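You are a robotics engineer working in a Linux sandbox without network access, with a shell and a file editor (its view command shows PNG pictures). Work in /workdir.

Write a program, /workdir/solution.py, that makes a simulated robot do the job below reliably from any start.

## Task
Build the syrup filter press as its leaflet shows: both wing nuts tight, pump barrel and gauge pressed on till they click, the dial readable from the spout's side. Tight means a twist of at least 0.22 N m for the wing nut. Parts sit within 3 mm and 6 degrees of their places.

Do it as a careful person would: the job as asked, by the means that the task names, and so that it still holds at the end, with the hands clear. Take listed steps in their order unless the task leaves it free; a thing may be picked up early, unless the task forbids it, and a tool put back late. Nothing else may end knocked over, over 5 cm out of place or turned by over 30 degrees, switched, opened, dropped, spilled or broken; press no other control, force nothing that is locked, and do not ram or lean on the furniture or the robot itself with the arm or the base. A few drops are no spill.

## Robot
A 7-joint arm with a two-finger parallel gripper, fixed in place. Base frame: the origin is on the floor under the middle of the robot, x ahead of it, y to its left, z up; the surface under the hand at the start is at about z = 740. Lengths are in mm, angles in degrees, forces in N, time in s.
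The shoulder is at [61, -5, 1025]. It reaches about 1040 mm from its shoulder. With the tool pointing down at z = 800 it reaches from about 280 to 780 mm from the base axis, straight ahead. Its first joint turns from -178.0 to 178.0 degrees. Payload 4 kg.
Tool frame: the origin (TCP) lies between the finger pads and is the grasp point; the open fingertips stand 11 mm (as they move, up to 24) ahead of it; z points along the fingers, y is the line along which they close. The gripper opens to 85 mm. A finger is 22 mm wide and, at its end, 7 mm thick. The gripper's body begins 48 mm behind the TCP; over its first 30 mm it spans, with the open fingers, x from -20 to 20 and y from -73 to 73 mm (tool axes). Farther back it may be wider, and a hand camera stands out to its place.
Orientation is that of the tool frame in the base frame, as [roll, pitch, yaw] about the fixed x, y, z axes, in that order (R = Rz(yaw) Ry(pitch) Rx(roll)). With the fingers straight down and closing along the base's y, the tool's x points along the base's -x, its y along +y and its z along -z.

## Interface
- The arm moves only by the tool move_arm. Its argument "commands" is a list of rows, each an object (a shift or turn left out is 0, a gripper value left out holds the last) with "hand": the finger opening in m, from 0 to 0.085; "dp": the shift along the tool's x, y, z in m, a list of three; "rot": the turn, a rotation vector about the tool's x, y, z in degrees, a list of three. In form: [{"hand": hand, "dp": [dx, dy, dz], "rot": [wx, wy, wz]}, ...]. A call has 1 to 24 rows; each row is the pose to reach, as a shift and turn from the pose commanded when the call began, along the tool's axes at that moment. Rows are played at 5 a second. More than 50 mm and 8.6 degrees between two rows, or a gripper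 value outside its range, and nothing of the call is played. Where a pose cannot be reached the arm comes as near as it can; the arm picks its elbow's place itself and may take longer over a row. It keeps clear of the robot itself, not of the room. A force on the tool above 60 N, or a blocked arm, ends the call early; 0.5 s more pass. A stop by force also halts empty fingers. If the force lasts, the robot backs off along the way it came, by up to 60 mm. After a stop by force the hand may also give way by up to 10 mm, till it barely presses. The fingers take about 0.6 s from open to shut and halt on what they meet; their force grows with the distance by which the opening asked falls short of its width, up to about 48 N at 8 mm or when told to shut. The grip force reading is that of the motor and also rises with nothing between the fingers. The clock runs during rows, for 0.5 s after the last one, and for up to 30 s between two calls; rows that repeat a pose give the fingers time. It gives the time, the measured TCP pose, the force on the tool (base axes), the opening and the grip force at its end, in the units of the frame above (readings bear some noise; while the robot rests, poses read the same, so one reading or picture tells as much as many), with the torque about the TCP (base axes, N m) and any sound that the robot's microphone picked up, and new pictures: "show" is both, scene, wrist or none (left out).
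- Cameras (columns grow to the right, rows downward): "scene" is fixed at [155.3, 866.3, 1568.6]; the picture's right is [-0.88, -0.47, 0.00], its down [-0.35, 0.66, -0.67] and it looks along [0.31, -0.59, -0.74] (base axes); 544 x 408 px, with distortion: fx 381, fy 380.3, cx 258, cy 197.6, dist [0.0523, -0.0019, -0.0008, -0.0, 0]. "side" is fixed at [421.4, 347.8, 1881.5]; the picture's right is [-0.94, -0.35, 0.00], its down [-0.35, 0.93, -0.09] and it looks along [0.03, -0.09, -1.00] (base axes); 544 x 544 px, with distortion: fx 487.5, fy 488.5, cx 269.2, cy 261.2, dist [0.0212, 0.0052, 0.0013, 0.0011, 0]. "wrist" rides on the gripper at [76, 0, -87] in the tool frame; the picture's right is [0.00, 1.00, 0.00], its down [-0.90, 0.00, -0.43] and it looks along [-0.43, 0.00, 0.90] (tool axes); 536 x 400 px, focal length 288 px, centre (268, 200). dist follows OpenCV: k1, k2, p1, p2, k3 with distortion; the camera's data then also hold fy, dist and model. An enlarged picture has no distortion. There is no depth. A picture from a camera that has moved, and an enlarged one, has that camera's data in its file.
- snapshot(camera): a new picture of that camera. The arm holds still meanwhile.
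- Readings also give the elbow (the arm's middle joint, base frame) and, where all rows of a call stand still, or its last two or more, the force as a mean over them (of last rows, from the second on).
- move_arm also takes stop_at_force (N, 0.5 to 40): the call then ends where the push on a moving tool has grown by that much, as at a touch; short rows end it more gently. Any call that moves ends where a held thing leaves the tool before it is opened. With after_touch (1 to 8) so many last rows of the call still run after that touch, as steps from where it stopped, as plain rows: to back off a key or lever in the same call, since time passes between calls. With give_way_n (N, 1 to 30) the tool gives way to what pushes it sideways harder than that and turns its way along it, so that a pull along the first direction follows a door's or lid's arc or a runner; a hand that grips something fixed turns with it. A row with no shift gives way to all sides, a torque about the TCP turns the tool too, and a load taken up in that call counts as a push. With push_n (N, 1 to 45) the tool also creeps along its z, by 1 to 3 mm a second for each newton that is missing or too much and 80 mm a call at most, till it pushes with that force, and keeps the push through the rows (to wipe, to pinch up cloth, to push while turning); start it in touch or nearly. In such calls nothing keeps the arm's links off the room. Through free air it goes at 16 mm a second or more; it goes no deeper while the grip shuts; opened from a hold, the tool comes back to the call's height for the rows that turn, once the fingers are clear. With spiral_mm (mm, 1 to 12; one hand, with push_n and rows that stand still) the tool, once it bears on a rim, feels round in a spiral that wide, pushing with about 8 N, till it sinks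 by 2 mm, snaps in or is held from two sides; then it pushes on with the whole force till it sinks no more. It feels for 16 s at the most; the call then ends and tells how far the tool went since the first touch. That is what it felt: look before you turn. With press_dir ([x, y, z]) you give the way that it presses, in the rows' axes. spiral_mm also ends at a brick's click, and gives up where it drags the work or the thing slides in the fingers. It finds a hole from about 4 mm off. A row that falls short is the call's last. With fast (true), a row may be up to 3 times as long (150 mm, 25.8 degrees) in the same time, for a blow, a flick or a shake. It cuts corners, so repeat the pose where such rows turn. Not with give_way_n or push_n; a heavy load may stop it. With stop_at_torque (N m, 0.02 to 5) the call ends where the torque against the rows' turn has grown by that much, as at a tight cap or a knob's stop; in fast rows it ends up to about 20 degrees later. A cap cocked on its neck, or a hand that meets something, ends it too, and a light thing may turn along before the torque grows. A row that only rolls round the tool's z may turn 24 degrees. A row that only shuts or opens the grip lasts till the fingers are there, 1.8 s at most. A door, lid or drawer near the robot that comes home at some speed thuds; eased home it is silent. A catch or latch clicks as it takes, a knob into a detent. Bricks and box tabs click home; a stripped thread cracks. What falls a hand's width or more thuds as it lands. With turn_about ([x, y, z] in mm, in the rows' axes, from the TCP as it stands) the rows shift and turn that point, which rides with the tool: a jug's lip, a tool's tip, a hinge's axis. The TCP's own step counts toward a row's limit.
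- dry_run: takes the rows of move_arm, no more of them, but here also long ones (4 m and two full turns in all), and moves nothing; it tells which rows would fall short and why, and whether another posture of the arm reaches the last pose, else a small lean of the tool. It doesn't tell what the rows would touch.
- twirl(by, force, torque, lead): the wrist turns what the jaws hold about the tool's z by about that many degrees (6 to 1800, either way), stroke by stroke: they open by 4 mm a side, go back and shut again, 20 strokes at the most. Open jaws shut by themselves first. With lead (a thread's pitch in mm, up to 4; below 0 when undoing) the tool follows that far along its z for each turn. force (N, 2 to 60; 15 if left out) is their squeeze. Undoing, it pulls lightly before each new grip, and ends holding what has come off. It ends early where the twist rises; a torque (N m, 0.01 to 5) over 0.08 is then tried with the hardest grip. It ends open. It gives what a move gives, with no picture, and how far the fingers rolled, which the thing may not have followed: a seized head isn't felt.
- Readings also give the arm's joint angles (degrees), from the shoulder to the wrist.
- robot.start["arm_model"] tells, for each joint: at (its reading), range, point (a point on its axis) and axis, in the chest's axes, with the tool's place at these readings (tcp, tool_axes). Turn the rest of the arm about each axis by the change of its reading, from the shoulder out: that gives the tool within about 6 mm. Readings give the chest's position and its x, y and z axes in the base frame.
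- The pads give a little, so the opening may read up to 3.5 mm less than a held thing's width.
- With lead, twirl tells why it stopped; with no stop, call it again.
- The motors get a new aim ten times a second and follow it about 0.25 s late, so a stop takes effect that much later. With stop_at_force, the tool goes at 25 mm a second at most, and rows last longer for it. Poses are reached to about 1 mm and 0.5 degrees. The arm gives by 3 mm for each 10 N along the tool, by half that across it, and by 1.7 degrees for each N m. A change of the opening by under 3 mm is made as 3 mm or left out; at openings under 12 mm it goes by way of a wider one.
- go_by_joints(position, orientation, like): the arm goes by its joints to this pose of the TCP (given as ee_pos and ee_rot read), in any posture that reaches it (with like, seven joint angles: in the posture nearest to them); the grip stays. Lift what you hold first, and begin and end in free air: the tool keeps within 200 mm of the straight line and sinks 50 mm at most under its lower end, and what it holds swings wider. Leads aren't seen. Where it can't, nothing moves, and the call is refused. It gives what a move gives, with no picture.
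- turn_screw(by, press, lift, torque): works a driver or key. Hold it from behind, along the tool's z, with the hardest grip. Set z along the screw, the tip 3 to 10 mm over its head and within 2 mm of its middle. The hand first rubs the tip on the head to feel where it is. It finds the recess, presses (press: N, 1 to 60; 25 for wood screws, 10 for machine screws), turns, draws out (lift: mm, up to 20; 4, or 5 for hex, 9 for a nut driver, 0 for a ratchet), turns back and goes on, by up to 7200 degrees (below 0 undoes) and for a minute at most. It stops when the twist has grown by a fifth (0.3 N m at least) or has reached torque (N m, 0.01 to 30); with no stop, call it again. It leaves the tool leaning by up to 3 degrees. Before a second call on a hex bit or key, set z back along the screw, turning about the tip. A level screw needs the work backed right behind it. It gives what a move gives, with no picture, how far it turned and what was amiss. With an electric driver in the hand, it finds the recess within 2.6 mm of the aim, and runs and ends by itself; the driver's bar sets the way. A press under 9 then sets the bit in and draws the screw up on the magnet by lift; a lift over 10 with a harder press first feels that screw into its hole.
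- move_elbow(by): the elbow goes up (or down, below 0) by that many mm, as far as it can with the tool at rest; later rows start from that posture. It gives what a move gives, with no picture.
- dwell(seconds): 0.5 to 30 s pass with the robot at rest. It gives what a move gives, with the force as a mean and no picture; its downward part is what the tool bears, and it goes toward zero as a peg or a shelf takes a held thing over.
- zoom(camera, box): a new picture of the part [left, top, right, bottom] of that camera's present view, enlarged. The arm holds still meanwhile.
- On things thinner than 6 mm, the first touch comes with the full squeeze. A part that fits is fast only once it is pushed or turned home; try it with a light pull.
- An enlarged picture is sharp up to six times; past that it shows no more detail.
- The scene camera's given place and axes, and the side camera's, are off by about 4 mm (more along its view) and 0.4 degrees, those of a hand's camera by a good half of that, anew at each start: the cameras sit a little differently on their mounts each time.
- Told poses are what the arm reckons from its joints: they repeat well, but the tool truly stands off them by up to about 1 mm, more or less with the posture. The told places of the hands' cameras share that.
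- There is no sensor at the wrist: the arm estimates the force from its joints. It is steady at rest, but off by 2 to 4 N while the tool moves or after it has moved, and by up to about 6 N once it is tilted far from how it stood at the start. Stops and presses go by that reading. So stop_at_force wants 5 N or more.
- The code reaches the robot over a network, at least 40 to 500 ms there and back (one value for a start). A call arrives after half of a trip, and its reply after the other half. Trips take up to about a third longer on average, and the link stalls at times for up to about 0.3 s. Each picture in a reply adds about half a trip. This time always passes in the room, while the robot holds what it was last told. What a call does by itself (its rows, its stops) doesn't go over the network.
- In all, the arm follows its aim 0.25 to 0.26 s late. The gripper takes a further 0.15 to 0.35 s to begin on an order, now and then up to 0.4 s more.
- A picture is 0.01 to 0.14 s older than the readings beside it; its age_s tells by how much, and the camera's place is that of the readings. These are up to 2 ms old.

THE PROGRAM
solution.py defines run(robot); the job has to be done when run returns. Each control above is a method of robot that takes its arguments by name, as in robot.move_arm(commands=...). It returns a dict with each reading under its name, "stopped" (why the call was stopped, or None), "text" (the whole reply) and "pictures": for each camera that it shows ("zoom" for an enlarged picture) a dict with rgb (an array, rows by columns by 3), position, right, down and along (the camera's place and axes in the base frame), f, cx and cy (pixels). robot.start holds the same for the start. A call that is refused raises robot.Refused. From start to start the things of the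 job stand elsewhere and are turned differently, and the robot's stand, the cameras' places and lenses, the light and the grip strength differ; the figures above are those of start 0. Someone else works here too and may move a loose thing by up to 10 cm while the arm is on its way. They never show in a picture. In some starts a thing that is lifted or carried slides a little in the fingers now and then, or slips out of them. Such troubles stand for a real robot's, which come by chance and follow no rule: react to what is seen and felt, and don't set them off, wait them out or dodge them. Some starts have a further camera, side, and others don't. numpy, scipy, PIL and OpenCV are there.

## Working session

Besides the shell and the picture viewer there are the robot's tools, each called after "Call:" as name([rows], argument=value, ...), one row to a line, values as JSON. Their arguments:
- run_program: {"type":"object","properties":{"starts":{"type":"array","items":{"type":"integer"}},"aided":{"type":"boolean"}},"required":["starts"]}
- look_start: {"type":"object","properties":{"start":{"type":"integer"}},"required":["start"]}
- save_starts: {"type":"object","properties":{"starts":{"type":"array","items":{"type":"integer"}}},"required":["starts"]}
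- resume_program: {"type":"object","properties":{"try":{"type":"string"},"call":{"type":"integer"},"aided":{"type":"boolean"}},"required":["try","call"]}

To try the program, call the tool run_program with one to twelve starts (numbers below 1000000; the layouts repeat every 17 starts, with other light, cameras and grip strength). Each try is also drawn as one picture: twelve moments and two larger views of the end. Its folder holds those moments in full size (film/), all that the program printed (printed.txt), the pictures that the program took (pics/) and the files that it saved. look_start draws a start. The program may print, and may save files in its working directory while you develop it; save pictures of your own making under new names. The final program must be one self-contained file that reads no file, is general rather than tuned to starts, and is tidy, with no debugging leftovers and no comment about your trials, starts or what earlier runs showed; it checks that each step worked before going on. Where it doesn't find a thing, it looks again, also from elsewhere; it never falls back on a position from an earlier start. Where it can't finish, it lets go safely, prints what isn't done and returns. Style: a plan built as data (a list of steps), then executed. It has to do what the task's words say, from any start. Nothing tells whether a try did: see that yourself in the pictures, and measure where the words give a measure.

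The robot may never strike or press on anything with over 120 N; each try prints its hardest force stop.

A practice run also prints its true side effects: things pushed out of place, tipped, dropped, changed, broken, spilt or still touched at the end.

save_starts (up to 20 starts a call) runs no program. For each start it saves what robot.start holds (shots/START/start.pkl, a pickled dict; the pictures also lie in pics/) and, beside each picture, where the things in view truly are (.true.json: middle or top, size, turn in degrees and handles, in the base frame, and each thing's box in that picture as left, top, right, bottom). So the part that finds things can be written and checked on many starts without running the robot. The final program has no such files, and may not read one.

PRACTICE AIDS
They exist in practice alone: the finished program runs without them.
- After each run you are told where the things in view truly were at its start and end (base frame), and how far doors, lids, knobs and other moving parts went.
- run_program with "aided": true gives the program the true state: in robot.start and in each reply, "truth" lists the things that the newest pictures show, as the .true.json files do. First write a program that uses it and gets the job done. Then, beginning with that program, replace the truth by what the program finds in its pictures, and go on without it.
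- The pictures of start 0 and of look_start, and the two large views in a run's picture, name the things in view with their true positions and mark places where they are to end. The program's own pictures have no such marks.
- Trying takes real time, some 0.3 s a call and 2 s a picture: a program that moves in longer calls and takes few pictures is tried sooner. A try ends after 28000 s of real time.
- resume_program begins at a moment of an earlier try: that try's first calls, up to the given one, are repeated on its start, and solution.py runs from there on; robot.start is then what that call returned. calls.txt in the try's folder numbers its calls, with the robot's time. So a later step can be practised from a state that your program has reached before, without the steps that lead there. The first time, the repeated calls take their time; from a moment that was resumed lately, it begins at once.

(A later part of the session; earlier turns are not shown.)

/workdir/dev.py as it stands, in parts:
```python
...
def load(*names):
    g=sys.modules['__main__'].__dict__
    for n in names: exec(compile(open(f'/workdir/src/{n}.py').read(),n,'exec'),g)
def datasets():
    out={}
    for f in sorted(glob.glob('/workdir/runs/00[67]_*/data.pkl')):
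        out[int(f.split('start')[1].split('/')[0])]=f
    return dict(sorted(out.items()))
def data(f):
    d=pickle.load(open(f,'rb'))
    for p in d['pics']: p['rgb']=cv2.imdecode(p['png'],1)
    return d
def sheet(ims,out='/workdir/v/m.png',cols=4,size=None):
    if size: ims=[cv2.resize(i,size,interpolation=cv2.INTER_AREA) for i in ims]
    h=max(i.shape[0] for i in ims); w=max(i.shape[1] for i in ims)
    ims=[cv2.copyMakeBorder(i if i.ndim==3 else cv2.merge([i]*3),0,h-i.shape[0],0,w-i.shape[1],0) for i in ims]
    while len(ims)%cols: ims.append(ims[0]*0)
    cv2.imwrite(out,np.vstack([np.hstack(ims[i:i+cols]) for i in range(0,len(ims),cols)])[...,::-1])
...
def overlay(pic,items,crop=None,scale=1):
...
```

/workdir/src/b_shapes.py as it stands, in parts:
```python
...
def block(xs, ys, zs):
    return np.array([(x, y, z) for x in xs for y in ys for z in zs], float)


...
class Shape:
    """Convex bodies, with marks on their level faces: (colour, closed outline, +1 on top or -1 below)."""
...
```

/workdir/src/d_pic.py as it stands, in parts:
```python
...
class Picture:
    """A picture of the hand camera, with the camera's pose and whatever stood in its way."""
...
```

View /workdir/v/m.png

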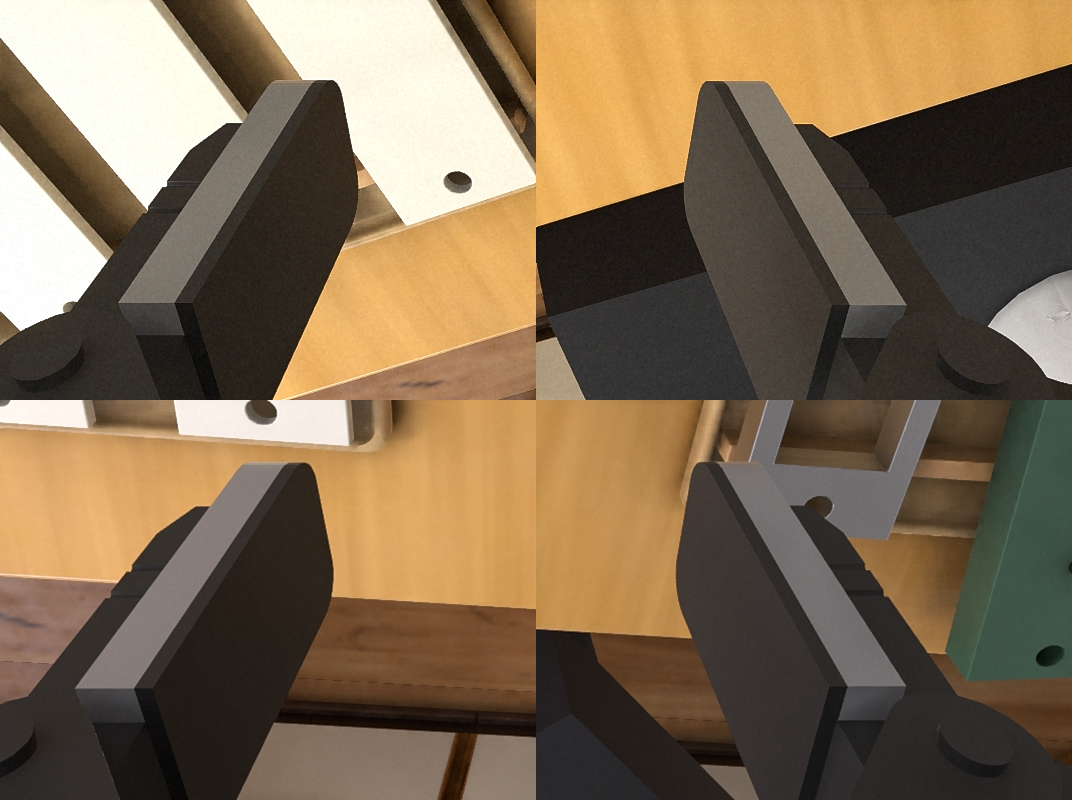

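```bash
cd /workdir && ls -la . src && cat src/a_base.py src/b_shapes.py
```

```text
.:
total 136
drwxr-xr-x  8 agent agent  4096 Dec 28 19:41 .
drwxr-xr-x 22 root  root   4096 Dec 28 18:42 ..
-rw-r--r--  1 agent agent  1904 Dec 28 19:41 cal.pkl
-rw-r--r--  1 agent agent  2773 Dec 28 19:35 dev.py
-rw-r--r--  1 agent agent   795 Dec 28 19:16 e1.py
-rw-r--r--  1 agent agent  1913 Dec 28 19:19 e2.py
-rw-r--r--  1 agent agent  2273 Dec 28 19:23 e3.py
-rw-r--r--  1 agent agent  4130 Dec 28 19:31 e4.py
-rw-r--r--  1 agent agent 30775 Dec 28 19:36 fits.pkl
-rw-r--r--  1 agent agent  1571 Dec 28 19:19 kin0.py
-rw-r--r--  1 agent agent  2965 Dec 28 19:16 lib0.py
-rw-r--r--  1 agent agent   671 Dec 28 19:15 mont.py
drwxr-xr-x  2 agent agent  4096 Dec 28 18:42 pics
drwxr-xr-x 20 agent agent  4096 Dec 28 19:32 runs
drwxr-xr-x 19 agent agent  4096 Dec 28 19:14 shots
-rw-r--r--  1 agent agent  9293 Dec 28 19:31 solution.py
drwxr-xr-x  2 agent agent  4096 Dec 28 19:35 src
drwxr-xr-x  3 agent agent  4096 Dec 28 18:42 start0
-rw-r--r--  1 agent agent  1534 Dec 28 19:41 t_cal.py
-rw-r--r--  1 agent agent  1057 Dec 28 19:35 t_fit.py
-rw-r--r--  1 agent agent  3239 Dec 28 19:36 t_shape.py
-rw-r--r--  1 agent agent  1070 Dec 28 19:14 tab.py
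drwxr-xr-x  2 agent agent  4096 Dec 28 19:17 v

src:
total 32
drwxr-xr-x 2 agent agent 4096 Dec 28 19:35 .
drwxr-xr-x 8 agent agent 4096 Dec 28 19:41 ..
-rw-r--r-- 1 agent agent 1990 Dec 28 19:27 a_base.py
-rw-r--r-- 1 agent agent 6661 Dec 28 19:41 b_shapes.py
-rw-r--r-- 1 agent agent 3173 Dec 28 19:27 c_kin.py
-rw-r--r-- 1 agent agent 5716 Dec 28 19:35 d_pic.py
"""Builds the syrup filter press: finds the parts with the hand camera, then works through PLAN."""
from dataclasses import dataclass, field

import cv2
import numpy as np
from scipy.spatial import ConvexHull
from scipy.spatial.transform import Rotation

# Lengths are in mm and angles in degrees. A pose is a 4 x 4 matrix in the base frame.

UP = np.array([0.0, 0.0, 1.0])


class Trouble(Exception):
    """A step did not work out; it may be tried again."""


# ---------------------------------------------------------------- poses

def pose(place=(0, 0, 0), turn=None):
    result = np.eye(4)
    result[:3, 3] = place
    if turn is not None:
        result[:3, :3] = turn
    return result


def shift(x=0.0, y=0.0, z=0.0):
    return pose((x, y, z))


def spin(x=0.0, y=0.0, z=0.0):
    """A turn by a rotation vector."""
    return pose(turn=Rotation.from_rotvec([x, y, z], degrees=True).as_matrix())


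def inverse(frame):
    return pose(-frame[:3, :3].T @ frame[:3, 3], frame[:3, :3].T)


def carry(frame, points):
    return np.asarray(points, float) @ frame[:3, :3].T + frame[:3, 3]


def turn_of(frame):
    return Rotation.from_matrix(frame[:3, :3]).as_rotvec(degrees=True)


def heading(vector):
    return np.degrees(np.arctan2(vector[1], vector[0]))


def angle(a, b):
    return np.degrees(np.arccos(np.clip(unit(a) @ unit(b), -1, 1)))


def wrap(degrees):
    return (degrees + 180) % 360 - 180


def length(vector):
    return np.linalg.norm(vector, axis=-1)


def unit(vector):
    return np.asarray(vector, float) / np.maximum(length(vector), 1e-9)[..., None]


def between(a, b, share):
    """The pose at that share of the way from a to b."""
    turn = spin(*share * turn_of(inverse(a) @ b))
    return pose(a[:3, 3] + share * (b[:3, 3] - a[:3, 3]), (a @ turn)[:3, :3])


def downward(place, yaw, lean=0.0):
    """A tool pose with the camera's side toward yaw; a lean above 0 raises that side."""
    return pose(place) @ spin(z=yaw) @ spin(y=-lean) @ spin(x=180)


# ---------------------------------------------------------------- shapes

def ring(radius, z, at=(0, 0), count=None):
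    turns = np.linspace(0, 2 * np.pi, count or int(np.clip(4 * radius, 20, 56)), endpoint=False)
    return np.c_[at[0] + radius * np.cos(turns), at[1] + radius * np.sin(turns), np.full(len(turns), z)]


def block(xs, ys, zs):
    return np.array([(x, y, z) for x in xs for y in ys for z in zs], float)


def turned(profile, at=(0, 0)):
    """Corners of a round body from its (radius, z) profile."""
    count = len(ring(max(radius for radius, _ in profile), 0))
    return np.vstack([ring(radius, z, at, count) for radius, z in profile])


def spread_along(a, b, spacing):
    count = max(1, round(length(b - a) / spacing))
    return a + (np.arange(count)[:, None] + 0.5) / count * (b - a)


class Solid:
    """A convex body of one colour."""

    def __init__(self, colour, corners):
        self.colour, self.corners = colour, np.asarray(corners, float)
        self.hull = ConvexHull(self.corners)
        self.planes = np.unique(self.hull.equations.round(4), axis=0)

    def edges(self, spacing):
        """Rows of: a point on an edge, the edge's direction, and the normals of its two faces."""
        normals = self.hull.equations[:, :3]
        for face, (corners, neighbours) in enumerate(zip(self.hull.simplices, self.hull.neighbors)):
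            for opposite, other in enumerate(neighbours):
                if other > face and normals[face] @ normals[other] < 0.99999:
                    a, b = self.corners[np.delete(corners, opposite)]
                    for point in spread_along(a, b, spacing):
                        yield np.r_[point, unit(b - a), normals[face], normals[other]]

    def skin(self, spacing):
        """Points all over the surface."""
        found = []
        for a, b, c in self.corners[self.hull.simplices]:
            count = int(max(length(b - a), length(c - a), length(c - b)) / spacing) + 1
            u, v = np.mgrid[:count + 1, :count + 1].reshape(2, -1, 1) / count
            found.append((a + u * (b - a) + v * (c - a))[(u + v)[:, 0] < 1.001])
        found = np.vstack(found)
        return found[np.unique(np.round(found / spacing * 1.5), axis=0, return_index=True)[1]]

    def hides(self, eye, points, slack):
        """Which of the points lie behind this body (grown by slack) as seen from the eye."""
        start = self.planes[:, :3] @ eye + self.planes[:, 3] - slack
        rate = (points - eye) @ self.planes[:, :3].T + 1e-9
        crossing = -start / rate
        enter = np.where(rate < 0, crossing, 0).max(1)
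        return enter < np.where(rate > 0, crossing, 1).min(1).clip(max=1)


class Shape:
    """Convex bodies, with marks on their level faces: (colour, closed outline, +1 on top or -1 below)."""

    def __init__(self, solids, marks=(), spacing=1.5):
        self.solids, self.marks = [Solid(*solid) for solid in solids], marks
        rows = [row for solid in self.solids for row in solid.edges(spacing)]
        for _, outline, side in marks:
            for a, b in zip(outline, np.roll(outline, 1, 0)):
                rows += [np.r_[point, unit(b - a), side * UP, side * UP] for point in spread_along(a, b, spacing)]
        self.edges = np.array(rows).reshape(-1, 4, 3)
        facing = (self.edges[:, 2] * self.edges[:, 3]).sum(1)
        self.sharp = (facing < 0.85) | (facing > 0.999999)
        self.corners = np.vstack([solid.corners for solid in self.solids])
        self.middle = (self.corners.min(0) + self.corners.max(0)) / 2
        self.radius = length(self.corners - self.middle).max()
        self.skin = np.vstack([solid.skin(np.clip(self.radius / 10, 3, 15)) for solid in self.solids])

    def hides(self, eye, points, slack):
        return np.any([solid.hides(eye, points, slack) for solid in self.solids], axis=0)

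    def outline(self, eye):
        """Points and directions of the edges that show from the eye."""
        points, directions = self.edges[:, 0], self.edges[:, 1]
        faces = np.einsum("nij,nj->ni", self.edges[:, 2:], unit(eye - points))
        shown = (faces.max(1) > 0) & (self.sharp | (faces.min(1) <= 0))
        shown[shown] = ~self.hides(eye, points[shown], -0.15)
        return points[shown], directions[shown]


# Each part's frame has its origin under its middle and z up, as it sits in the finished press.
# The stand's x points to the spout's end, and the spout is on its -y side.
ROD_X, ROD_TOP, BLOCK_TOP, NIPPLE_X = 66.0, 138.0, 50.0, 22.0
PLATE_WIDTH = 58.0
THICKNESS = {"pad": 5.0, "frame": 12.0, "waffle": 12.0, "head": 12.0}


def plate(kind, colour, solids=(), window=None):
    top = THICKNESS[kind]
    marks = []
    for z, side in ((top, 1), (0, -1)):
        marks += [(None, ring(5, z, (x, 0)), side) for x in (-ROD_X, ROD_X)]
        if window:
            marks.append(("wood", block(*window, [z])[[0, 1, 3, 2]], side))
    return Shape([(colour, block((-77.5, 77.5), (-29, 29), (0, top))), *solids], marks, 2.5)


def wing(side):
    profile = [(7, 1), (11.5, 2), (19, 12.3), (19, 23), (11.2, 23), (6.8, 11)]
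    return [(side * x, y, z) for x, z in profile for y in (-2.25, 2.25)]


SHAPES = {
    "stand": Shape([("green", block((-90, 90), (-55, 55), (0, 10))),
                    ("green", block((-77.5, 77.5), (-29, 29), (10, BLOCK_TOP))),
                    *[(None, turned([(4, BLOCK_TOP), (4, ROD_TOP - 2), (3, ROD_TOP)], (x, 0))) for x in (-ROD_X, ROD_X)],
                    ("brass", carry(shift(45, 0, 35) @ spin(x=90), turned([(4, 29), (4, 53)])))], spacing=2.5),
    "pad": plate("pad", "white"),
    "frame": plate("frame", "grey", window=((-49, 49), (-20, 20))),
    "waffle": plate("waffle", "black"),
    "head": plate("head", "green", [("brass", turned([(4.5, 12), (4.5, 25), (3, 27)], (NIPPLE_X, 0))),
                                    ("brass", turned([(7, 12), (7, 22), (5.5, 24)], (-NIPPLE_X, 0)))]),
    "nut": Shape([("brass", turned([(9, 0), (9, 11)])), ("brass", wing(1)), ("brass", wing(-1))],
                 [(None, ring(4.3, 11), 1), (None, ring(4.3, 0), -1)], 1.0),
    "gauge": Shape([("brass", turned([(8, 0), (8, 15)])), (None, turned([(18, 15), (18, 27.5), (16.5, 29)]))],
                   [("white", ring(15.8, 29), 1)]),
    "barrel": Shape([("brass", turned([(16.5, 0), (16.5, 12.5)])), ("grey", turned([(16.3, 12.5), (16.3, 80)]))],
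                    [("black", ring(12.5, 80), 1)]),
    "plunger": Shape([("grey", turned([(12, 0), (12, 10)])), (None, turned([(4, 10), (4, 78)])),
                      ("grey", turned([(12, 51), (12, 61)])),
                      ("red", turned([(10, 77), (15, 83), (15, 98), (10, 104)]))]),
}
```

```bash
cd /workdir && cat src/c_kin.py src/d_pic.py e4.py dev.py
```

```text
# ---------------------------------------------------------------- the arm's joints

class Chain:
    """Forward and inverse kinematics from the robot's arm model, for many poses at once."""

    def __init__(self, start):
        model = start["arm_model"]
        chest = pose(start["chest position"], np.transpose(start["chest axes"]))
        self.at = np.array(model["at"])
        self.low, self.high = np.transpose(model["range"])
        self.low[5] = 0.0  # the wrist always bends the same way
        self.points = carry(chest, model["point"])
        self.axes = unit(np.array(model["axis"]) @ chest[:3, :3].T)
        self.tool = chest @ pose(model["tcp"], Rotation.from_matrix(np.transpose(model["tool_axes"])).as_matrix())
        self.foot = self.points[0] * [1, 1, 0]

    def forward(self, joints):
        """Tool poses, and a point and the direction of each joint's axis."""
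        joints = np.atleast_2d(joints)
        frames = np.tile(np.eye(4), (len(joints), 1, 1))
        step = frames.copy()
        points, axes = [], []
        for point, axis, turn in zip(self.points, self.axes, np.radians(joints - self.at).T):
            points.append(frames[:, :3, :3] @ point + frames[:, :3, 3])
            axes.append(frames[:, :3, :3] @ axis)
            step[:, :3, :3] = Rotation.from_rotvec(turn[:, None] * axis).as_matrix()
            step[:, :3, 3] = point - step[:, :3, :3] @ point
            frames = frames @ step
        return frames @ self.tool, np.stack(points, 1), np.stack(axes, 1)

    def solve(self, tools, swivel=0.0):
        """Joint angles with the third joint at swivel, and how far each set is from its limits."""
        tools = np.reshape(tools, (-1, 4, 4))
        wrists = tools[:, :3, 3] - 310 * tools[:, :3, 2] - self.foot
        bearing = np.degrees(np.arctan2(wrists[:, 1], wrists[:, 0]))
        joints = np.tile([0.0, 35, swivel, 85, 0, 60, 0], (len(tools), 1))
        joints[:, 0] = bearing + 0.7 * swivel
        joints[:, 6] = np.degrees(np.arctan2(tools[:, 1, 1], tools[:, 0, 1])) + 90 - bearing
        free = [0, 1, 3, 4, 5, 6]
        for _ in range(40):
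            reached, points, axes = self.forward(joints)
            turn = Rotation.from_matrix(tools[:, :3, :3] @ reached[:, :3, :3].transpose(0, 2, 1)).as_rotvec()
            miss = np.hstack([(tools - reached)[:, :3, 3] / 300, turn])
            if np.abs(miss).max() < 2e-4:
                break
            levers = np.cross(axes, reached[:, None, :3, 3] - points) / 300
            slopes = np.concatenate([levers, axes], 2)[:, free]
            normal = slopes @ slopes.transpose(0, 2, 1) + 1e-3 * np.eye(6)
            step = np.degrees(np.linalg.solve(normal, slopes @ miss[..., None])[..., 0])
            joints[:, free] += step / np.maximum(1, np.abs(step).max(1, keepdims=True) / 25)
            joints[:, 3] = np.maximum(joints[:, 3], 3)
            flipped = joints[:, 5] < 0
            joints[flipped, 4:] = joints[flipped, 4:] * [1, -1, 1] + [180, 0, 180]
        joints = wrap(joints)
        margin = np.minimum(joints - self.low, self.high - joints).min(1)
        return joints, np.where(length(miss) < 0.005, margin, -99.0)


# ---------------------------------------------------------------- pictures

class Picture:
    """A picture of the hand camera, with the camera's pose and whatever stood in its way."""

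    def __init__(self, data, correction=np.eye(4), screens=()):
        self.rgb, self.f = data["rgb"], data["f"]
        self.centre = np.array([data["cx"], data["cy"]]) - 0.5
        axes = np.transpose([data["right"], data["down"], data["along"]])
        self.told = pose(data["position"], Rotation.from_matrix(axes).as_matrix())
        self.camera = self.told @ correction
        self.screens = list(screens)
        red, green, blue = cv2.split(cv2.GaussianBlur(self.rgb.astype(np.float32), (0, 0), 0.8))
        total = red + green + blue + 60
        self.tones = cv2.merge([np.log(total), 4 * (red - green) / total, 2 * (red + green - 2 * blue) / total])

    def project(self, points):
        local = carry(inverse(self.camera), points)
        return self.centre + self.f * local[..., :2] / np.maximum(local[..., 2:], 1), local[..., 2]

    def shows(self, points):
        """Which points are inside the picture and not behind the hand or what it holds."""
        pixels, _ = self.project(points)
        shown = np.all((pixels > 3) & (pixels < np.array(self.rgb.shape[1::-1]) - 4), axis=1)
        for shape, frame, slack in self.screens:
            back = inverse(frame)
            shown[shown] = ~shape.hides(carry(back, self.camera[:3, 3]), carry(back, points[shown]), slack)
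        return shown


def sample(image, pixels):
    pixels = pixels.astype(np.float32)
    return cv2.remap(image, pixels[..., 0], pixels[..., 1], cv2.INTER_LINEAR, borderMode=cv2.BORDER_REPLICATE)


# ---------------------------------------------------------------- fitting a shape to the edges in pictures

def nudge(step):
    return pose(step[:3]) @ spin(*step[3:])


def search_lines(shape, frame, picture, offsets):
    """Across each visible edge point: the point, the way across, and the strength of the edges met."""
    points, directions = shape.outline(carry(inverse(frame), picture.camera[:3, 3]))
    points, directions = carry(frame, points), directions @ frame[:3, :3].T
    sight = unit(points - picture.camera[:3, 3])
    across = np.cross(sight, directions)
    usable = picture.shows(points) & (length(across) > 0.25)
    if not usable.any():
        return np.zeros((0, 3)), np.zeros((0, 3)), np.zeros((0, len(offsets)))
    points, across, sight = points[usable], unit(across[usable]), sight[usable]
    pixels, depth = picture.project(points[:, None] + offsets[:, None] * across[:, None])
    tangent = unit(picture.project(points + np.cross(across, sight))[0] - picture.project(points)[0])[:, None]
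    normal = tangent[..., ::-1] * [1, -1]
    change = sum(sample(picture.tones, pixels + along * tangent + normal)
                 - sample(picture.tones, pixels + along * tangent - normal) for along in (-1.5, 0, 1.5)) / 3
    strength = length(change)
    peak = np.zeros(strength.shape, bool)
    peak[:, 1:-1] = (strength[:, 1:-1] >= strength[:, :-2]) & (strength[:, 1:-1] > strength[:, 2:])
    return points, across, peak * (strength ** 2 / (strength ** 2 + 0.08 ** 2))


def nearest_peaks(strength, offsets, width):
    """For each place on each line: the edge that draws it most, and how strongly."""
    order = np.argsort(-strength, axis=1)[:, :8]
    places, weights = offsets[order], np.take_along_axis(strength, order, 1)
    pull = weights[:, None] * np.exp(-0.5 * ((offsets[:, None] - places[:, None]) / width) ** 2)
    best = pull.argmax(2)
    return np.take_along_axis(places, best, 1), pull.max(2)


def fit(shape, guess, pictures, doubt, axes=np.eye(4), reach=6.0):
    """The pose near guess whose edges best meet those in the pictures, and the share of edges met.

    doubt is how far the guess may be off: three shifts and three turns in the given axes.
    """
    doubt = np.maximum(doubt, 1e-3)
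    pivot = pose(carry(guess, shape.middle), axes[:3, :3])
    random = np.random.default_rng(0)
    moved, frame, quality = np.zeros(6), guess, 0.0
    fine = max(0.25, 0.7 * min(length(pivot[:3, 3] - picture.camera[:3, 3]) / picture.f for picture in pictures))
    for span, starts, scatter in ((reach, 60, 1.0), (reach / 2, 30, 0.4), (5 * fine, 1, 0), (4 * fine, 1, 0)):
        span = max(span, 4 * fine)
        offsets = np.linspace(-span, span, 81)
        points, across, strength = map(np.vstack, zip(*[search_lines(shape, frame, p, offsets) for p in pictures]))
        if len(points) < 15:
            return frame, 0.0
        levers = points - pivot[:3, 3] - axes[:3, :3] @ moved[:3]
        slopes = np.hstack([across @ axes[:3, :3], np.radians(np.cross(levers, across) @ axes[:3, :3])])
        steps = random.normal(size=(starts, 6)) * doubt * scatter
        steps[0] = 0
        lines = np.arange(len(points))
        for width in np.geomspace(max(span / 5, fine), max(span / 20, fine), 3):
            places, pull = nearest_peaks(strength, offsets, width)
            stiffness = 8 * (width / doubt) ** 2
            for _ in range(5):
                spot = np.clip(np.rint((steps @ slopes.T + span) * 40 / span).astype(int), 0, 80)
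                weights = pull[lines, spot]
                normal = (weights[:, None] * slopes.T) @ slopes + np.diag(stiffness)
                aim = (weights * places[lines, spot]) @ slopes - stiffness * moved
                steps = np.linalg.solve(normal, aim[..., None])[..., 0]
        best = np.argmax(weights.sum(1) - 4 * (((moved + steps) / doubt) ** 2).sum(1))
        moved, quality = moved + steps[best], weights[best].mean()
        frame = pivot @ nudge(moved) @ inverse(pivot) @ guess
    return frame, quality
import pickle,time
MOUNT=pose((76,0,-87),np.array([[0,-.902,-.4319],[1,0,0],[0,-.4319,.902]]))
class A:
    def __init__(s,robot):
        s.robot=robot; s.r=robot.start; s.K=Chain(s.r); s.hand=.085; s.pics=[]; s.truth={}
        s.note(s.r)
    def note(s,r):
        if 'ee_pos' in r: s.r=r
        for t in r.get('truth') or []: s.truth[(t['name'],tuple(t['centre']))]=t
        return r
    @property
    def T(s): return pose(s.r['ee_pos'],Rotation.from_euler('xyz',s.r['ee_rot'],degrees=True).as_matrix())
    def play(s,path,**k):
        pts=[]; last=s.T
        for T in path:
            n=int(np.ceil(max(length((T-last)[:3,3])/47,length(turn_of(inverse(last)@T))/8,.01)))
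            pts+=[between(last,T,(i+1)/n) for i in range(n)]; last=T
        for i in range(0,len(pts),24):
            B=inverse(s.T if i==0 else pts[i-1])
            s.note(s.robot.move_arm(commands=[dict(hand=s.hand,dp=list((B@T)[:3,3]/1000),rot=list(turn_of(B@T))) for T in pts[i:i+24]],**k))
            if s.r['stopped']: print(s.r['stopped'])
    def travel(s,T,h=950):
        a=s.T.copy(); a[2,3]=max(a[2,3],h); b=T.copy(); b[2,3]=max(b[2,3],h)
        (q0,q1),m=s.K.solve([a,b]); q0=np.array(s.r['joint angles']) if m[0]<0 else q0
        if m[1]<0: print('unreachable'); return False
        F=s.K.forward(np.linspace(q0,q1,200))[0]
        path=[a]
        for i,f in enumerate(F[1:],1):
            if length((f-path[-1])[:3,3])>46 or length(turn_of(inverse(path[-1])@f))>7.8: path.append(F[i-1])
        s.play(path+[b,T]); return True
    def zoom(s,box,tag):
        p=s.note(s.robot.zoom(camera='wrist',box=[float(x) for x in box]))['pictures']['zoom']
        p=dict(p); p['png']=cv2.imencode('.png',p.pop('rgb'))[1]; p.update(tag=tag,tool=s.T,width=s.r['width'],joints=s.r['joint angles']); s.pics.append(p)
    def at(s,P,size,tag):
        q=carry(inverse(s.T@MOUNT),P); u=268+288.4*q[0]/q[2]; v=200+288.4*q[1]/q[2]
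        h=min(max(288.4*size/q[2]/2,33.4),200); w=h*1.34
        u=np.clip(u,w,536-w); v=np.clip(v,h,400-h); s.zoom([u-w,v-h,u+w,v+h],tag)
    def look(s,P,yaws,h,leans=(0,15,-15,30)):
        for lean in leans:
            Ts=[downward(P,y,lean)@shift(z=-h) for y in yaws]
            q,m=s.K.solve(Ts); q2,m2=s.K.solve([shift(z=max(0,950-T[2,3]))@T for T in Ts]); m=np.minimum(m,m2)
            c=np.where(m>8,np.abs(q-s.r['joint angles']).max(1),1e9)
            if c.min()<1e8: return s.travel(Ts[c.argmin()])
        print('no look',P)
def run(robot):
    t0=time.time(); a=A(robot)
    azs=[-45,-13,20,52,85]
    if a.r['joint angles'][0]>25: azs=azs[::-1]
    for i,az in enumerate(azs):
        T=pose(a.K.foot)@spin(z=az)@downward((560,0,1170),0,20)
        if i==0:
            a.note(robot.go_by_joints(position=list(T[:3,3]),orientation=list(Rotation.from_matrix(T[:3,:3]).as_euler('xyz',degrees=True)),like=list(a.K.solve(T)[0][0])))
        else: a.travel(T)
        a.zoom([120,0,416,221],'survey'); a.zoom([135,185,401,383.5],'survey')
    c=a.r['clock']; j=a.r['joint angles']; a.note(robot.move_elbow(by=200)); print(round(a.r['clock']-c,1),j[2],a.r['joint angles'][2])
    things=list(a.truth.values())
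    things.sort(key=lambda t:heading(t['centre']),reverse=azs[-1]>0)
    npad=0
    for t in things:
        P=np.array(t['centre']); n=t['name']
        if 'tray' in n or 'leaflet' in n: continue
        if n=='filter pad':
            npad+=1
            if npad in(2,3): continue
        if 'stand' in n:
            for k,y in enumerate((0,90,180)):
                if a.look(P,[t['yaw']+y],150,(0,)): a.at(P-[0,0,20],230,(n,t['centre']))
            a.zoom([60,225,220,344.4],'finger'); a.zoom([316,225,476,344.4],'finger')
        elif t['size'][0]>100:
            if a.look(P,[t['yaw'],t['yaw']+180],150): a.at(P,200,(n,t['centre']))
        else:
            if a.look(P,np.arange(0,360,30),150): a.at(P,150 if 'pump' in n else 90,(n,t['centre']))
    pickle.dump(dict(pics=a.pics,truth=things,start={k:v for k,v in robot.start.items() if k not in ('scene','side','wrist','pictures')}),open('data.pkl','wb'))
    print(len(things),round(time.time()-t0),a.r['joint angles'][2])
import glob,pickle,sys,time
import numpy as np, cv2
np.set_printoptions(precision=2,suppress=True,linewidth=170)
def load(*names):
    g=sys.modules['__main__'].__dict__
    for n in names: exec(compile(open(f'/workdir/src/{n}.py').read(),n,'exec'),g)
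def datasets():
    out={}
    for f in sorted(glob.glob('/workdir/runs/00[67]_*/data.pkl')):
        out[int(f.split('start')[1].split('/')[0])]=f
    return dict(sorted(out.items()))
def data(f):
    d=pickle.load(open(f,'rb'))
    for p in d['pics']: p['rgb']=cv2.imdecode(p['png'],1)
    return d
def sheet(ims,out='/workdir/v/m.png',cols=4,size=None):
    if size: ims=[cv2.resize(i,size,interpolation=cv2.INTER_AREA) for i in ims]
    h=max(i.shape[0] for i in ims); w=max(i.shape[1] for i in ims)
    ims=[cv2.copyMakeBorder(i if i.ndim==3 else cv2.merge([i]*3),0,h-i.shape[0],0,w-i.shape[1],0) for i in ims]
    while len(ims)%cols: ims.append(ims[0]*0)
    cv2.imwrite(out,np.vstack([np.hstack(ims[i:i+cols]) for i in range(0,len(ims),cols)])[...,::-1])
def rect(p,O,X,Y,w,h,s):
    u,v=np.meshgrid((np.arange(int(w*s))/s-w/2),(h/2-np.arange(int(h*s))/s))
    P=np.array(O)+u[...,None]*np.array(X)+v[...,None]*np.array(Y)
    q=(P-p['position'])@np.array([p['right'],p['down'],p['along']]).T
    im=cv2.remap(p['rgb'],(p['cx']-.5+p['f']*q[...,0]/q[...,2]).astype('f4'),(p['cy']-.5+p['f']*q[...,1]/q[...,2]).astype('f4'),cv2.INTER_CUBIC)
    for x in np.arange(-(w//10)*5,w/2,5):
        for y in np.arange(-(h//10)*5,h/2,5):
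            cv2.circle(im,(int((x+w/2)*s),int((h/2-y)*s)),2 if x%10==0 and y%10==0 else 1,(0,0,255) if x and y else (255,0,0),-1)
    return im
NAMES={'filter press stand':'stand','filter pad':'pad','open frame':'frame','waffle plate':'waffle','head plate':'head','wing nut':'nut','pressure gauge':'gauge','pump barrel':'barrel','pump plunger':'plunger','filter press leaflet':'leaflet','press plate tray':'tray','filter pad tray':'tray'}
def G(): return sys.modules['__main__']
def truepose(t):
    g=G(); k=NAMES[t['name']]
    R=g.spin(z=t['yaw'])@g.spin(x=90 if t['tilt']>60 else 0)
    return g.pose(t['centre'])@R@g.pose(-g.SHAPES[k].middle)
def overlay(pic,items,crop=None,scale=1):
    g=G(); im=cv2.resize(pic.rgb,None,fx=scale,fy=scale,interpolation=cv2.INTER_CUBIC); allp=[]
    for shape,frame,col in items:
        pts,_=shape.outline(g.carry(g.inverse(frame),pic.camera[:3,3])); pts=g.carry(frame,pts); pts=pts[pic.shows(pts)]
        px=(pic.project(pts)[0]+.5)*scale-.5; allp.append(px)
        for u,v in px: cv2.circle(im,(int(round(u*8)),int(round(v*8))),5,col,-1,cv2.LINE_AA,3)
    if crop:
        px=np.vstack(allp)
        if len(px):
            a=np.maximum(px.min(0)-crop,0).astype(int); b=(px.max(0)+crop).astype(int); im=im[a[1]:b[1],a[0]:b[0]]
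    return im
```

View /workdir/start0/pics/000_side.png

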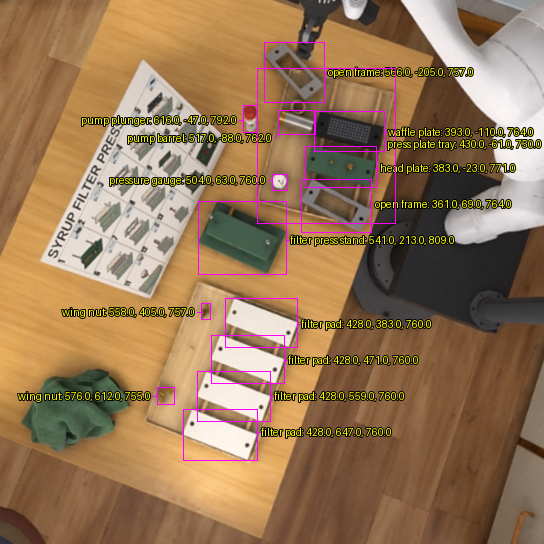

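```bash
cd /workdir && cat t_cal.py tab.py; python3 - <<'E'
import json
d=json.load(open('start0/pics/000_side.true.json')) if __import__('os').path.exists('start0/pics/000_side.true.json') else None
print(d)
import glob
print(glob.glob('shots/0/*'),glob.glob('shots/0/pics/*'))
E
python3 - <<'E'
import pickle,glob
d=pickle.load(open('/workdir/runs/006_start0/data.pkl','rb'))
for t in d['truth']: print({k:v for k,v in t.items() if k not in('box','boxes')})
E
```

```text
from dev import *
load('a_base','b_shapes','c_kin','d_pic')
from scipy.optimize import least_squares
def matches(S,T,pic):
    off=np.linspace(-1.2,1.2,81); pts,ac,st=search_lines(S,T,pic,off)
    w=st*np.exp(-.5*(off/.4)**2); j=w.argmax(1); ok=w.max(1)>.3
    q=pts+off[j][:,None]*ac
    B=inverse(pic.camera)
    return carry(inverse(T),pts[ok]),carry(B,q[ok]),ac[ok]@B[:3,:3].T
cal={}
for st,f in datasets().items():
    d=data(f); t=[t for t in d['truth'] if 'stand' in t['name']][0]; g=truepose(t); S=SHAPES['stand']
    pics=[Picture(p) for p in d['pics'] if p['tag'][0]==t['name']]
    if len(pics)<3: continue
    Ts=[fit(S,g,[p],[3,3,3,.7,.7,2],reach=8)[0] for p in pics]
    Ms=[matches(S,T,p) for T,p in zip(Ts,pics)]
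    def res(x):
        T=g@nudge(x[:6]); C=nudge(x[6:]); r=[]
        for (m,q,n),p in zip(Ms,pics):
            r.append(((carry(inverse(p.told@C)@T,m)-q)*n).sum(1)/.5)
        return np.concatenate(r+[x[6:]/[2,2,3,.25,.25,.25],x[2:5]/[.5,.1,.1]])
    o=least_squares(res,np.zeros(12),loss='soft_l1'); cal[st]=nudge(o.x[6:])
    T=g@nudge(o.x[:6])
    ind=[(inverse(T)@fit(S,T,[Picture(p,cal[st])],[1,1,1,.3,.3,1],reach=2)[0]) for p in d['pics'] if p['tag'][0]==t['name']]
    print(st,'stand',o.x[:6],'cam',o.x[6:],'rms %.2f'%(np.sqrt(np.mean(o.fun**2))*.5),'per-view',np.abs([carry(i,[0,0,138]) -[0,0,138] for i in ind]).max(0))
pickle.dump(cal,open('cal.pkl','wb'))
ims=[]
for st in (1,8,14):
    d=data(datasets()[st]); ims+=[p['rgb'] for p in d['pics'] if p['tag']=='finger']
sheet(ims[:4],cols=2)
import json,glob,pickle,sys
from collections import defaultdict
T=defaultdict(list)
for i in range(17):
    seen={}
    for f in glob.glob(f'shots/{i}/pics/*.true.json'):
        for t in json.load(open(f))['things']:
            seen[(t['name'],tuple(t.get('centre',[])))]=t
    for t in seen.values(): T[t['name']].append((i,t))
for n,l in T.items():
    print(n,l[0][1]['size'])
    if n=='filter pad':
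        for i in range(17):
            print('  ',i,[([int(x) for x in t['centre']],int(t['yaw']),t['tilt']) for j,t in l if j==i])
        continue
    for i,t in l:
        print('  ',i,[int(x) for x in t['centre']],int(t['yaw']),t['tilt'],[int(x) for x in t['foot_top_z']],{k:v for k,v in t.items() if k not in('name','centre','size','yaw','tilt','foot_top_z','box')} or '', t['size'] if t['size']!=l[0][1]['size'] else '')
for i in range(17):
    d=pickle.load(open(f'shots/{i}/start.pkl','rb'))
    print(i,d['ee_pos'],d['ee_rot'],d['joint angles'],d['chest position'],round(d['pictures']['wrist']['f']),[k for k in d['pictures']['wrist'] if k in('dist',)])
None
['shots/0/start.pkl', 'shots/0/pics'] ['shots/0/pics/000_wrist.true.json', 'shots/0/pics/000_scene.png', 'shots/0/pics/000_side.true.json', 'shots/0/pics/000_wrist.json', 'shots/0/pics/000_scene.json', 'shots/0/pics/000_scene.true.json', 'shots/0/pics/000_wrist.png', 'shots/0/pics/000_side.json', 'shots/0/pics/000_side.png']
{'name': 'filter pad', 'centre': [428.0, 647.0, 760.0], 'size': [155.0, 58.0, 5.0], 'yaw': 0.0, 'tilt': 0, 'foot_top_z': [758.0, 763.0]}
{'name': 'filter pad', 'centre': [428.0, 559.0, 760.0], 'size': [155.0, 58.0, 5.0], 'yaw': 0.0, 'tilt': 0, 'foot_top_z': [758.0, 763.0]}
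{'name': 'filter pad', 'centre': [428.0, 471.0, 760.0], 'size': [155.0, 58.0, 5.0], 'yaw': 0.0, 'tilt': 0, 'foot_top_z': [758.0, 763.0]}
{'name': 'wing nut', 'centre': [576.0, 612.0, 755.0], 'size': [38.0, 18.0, 23.0], 'yaw': -111.0, 'tilt': 90, 'foot_top_z': [746.0, 764.0]}
{'name': 'filter pad', 'centre': [428.0, 383.0, 760.0], 'size': [155.0, 58.0, 5.0], 'yaw': 0.0, 'tilt': 0, 'foot_top_z': [758.0, 763.0]}
{'name': 'wing nut', 'centre': [558.0, 405.0, 757.0], 'size': [38.0, 18.0, 23.0], 'yaw': -90.0, 'tilt': 0, 'foot_top_z': [746.0, 769.0]}
{'name': 'filter press stand', 'centre': [541.0, 213.0, 809.0], 'size': [180.0, 110.0, 138.0], 'yaw': -4.0, 'tilt': 0, 'foot_top_z': [740.0, 878.0]}
{'name': 'open frame', 'centre': [361.0, 69.0, 764.0], 'size': [155.0, 58.0, 12.0], 'yaw': -8.0, 'tilt': 0, 'foot_top_z': [758.0, 770.0]}
{'name': 'pressure gauge', 'centre': [504.0, 63.0, 760.0], 'size': [36.0, 36.0, 29.0], 'yaw': -83.0, 'tilt': 0, 'foot_top_z': [746.0, 775.0]}
{'name': 'head plate', 'centre': [383.0, -23.0, 771.0], 'size': [155.0, 58.0, 27.0], 'yaw': 7.0, 'tilt': 0, 'foot_top_z': [758.0, 785.0]}
{'name': 'pump plunger', 'centre': [616.0, -47.0, 792.0], 'size': [30.0, 30.0, 104.0], 'yaw': 84.0, 'tilt': 0, 'foot_top_z': [740.0, 844.0]}
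{'name': 'press plate tray', 'centre': [430.0, -61.0, 750.0], 'size': [340.0, 260.0, 20.0], 'yaw': -83.0, 'tilt': 0, 'foot_top_z': [740.0, 760.0]}
{'name': 'pump barrel', 'centre': [517.0, -88.0, 762.0], 'size': [34.0, 33.0, 80.0], 'yaw': -88.0, 'tilt': 90, 'foot_top_z': [745.0, 780.0]}
{'name': 'waffle plate', 'centre': [393.0, -110.0, 764.0], 'size': [155.0, 58.0, 12.0], 'yaw': 7.0, 'tilt': 0, 'foot_top_z': [758.0, 770.0]}
{'name': 'open frame', 'centre': [566.0, -205.0, 757.0], 'size': [155.0, 58.0, 12.0], 'yaw': -31.0, 'tilt': 8, 'foot_top_z': [740.0, 775.0]}
```

```bash
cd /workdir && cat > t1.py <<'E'
from dev import *
load('a_base','b_shapes','c_kin','d_pic')
ims=[]
for st in (1,8):
    d=data(datasets()[st]); 
    for p in d['pics']:
        if p['tag']=='finger':
            pic=Picture(p); w=p['width']; print(w)
            tip=24-56.7+np.sqrt(57**2-(w/2-6)**2)
            items=[(Shape([(None,block((-11,11),(s*w/2,s*(w/2+7)),(tip-37.5,tip)))]),p['tool'],(255,0,0)) for s in(-1,1)]
            ims.append(overlay(pic,items))
sheet(ims,cols=2)
E
python3 t1.py
```

```text
85.3
85.3
85.1
85.1
```

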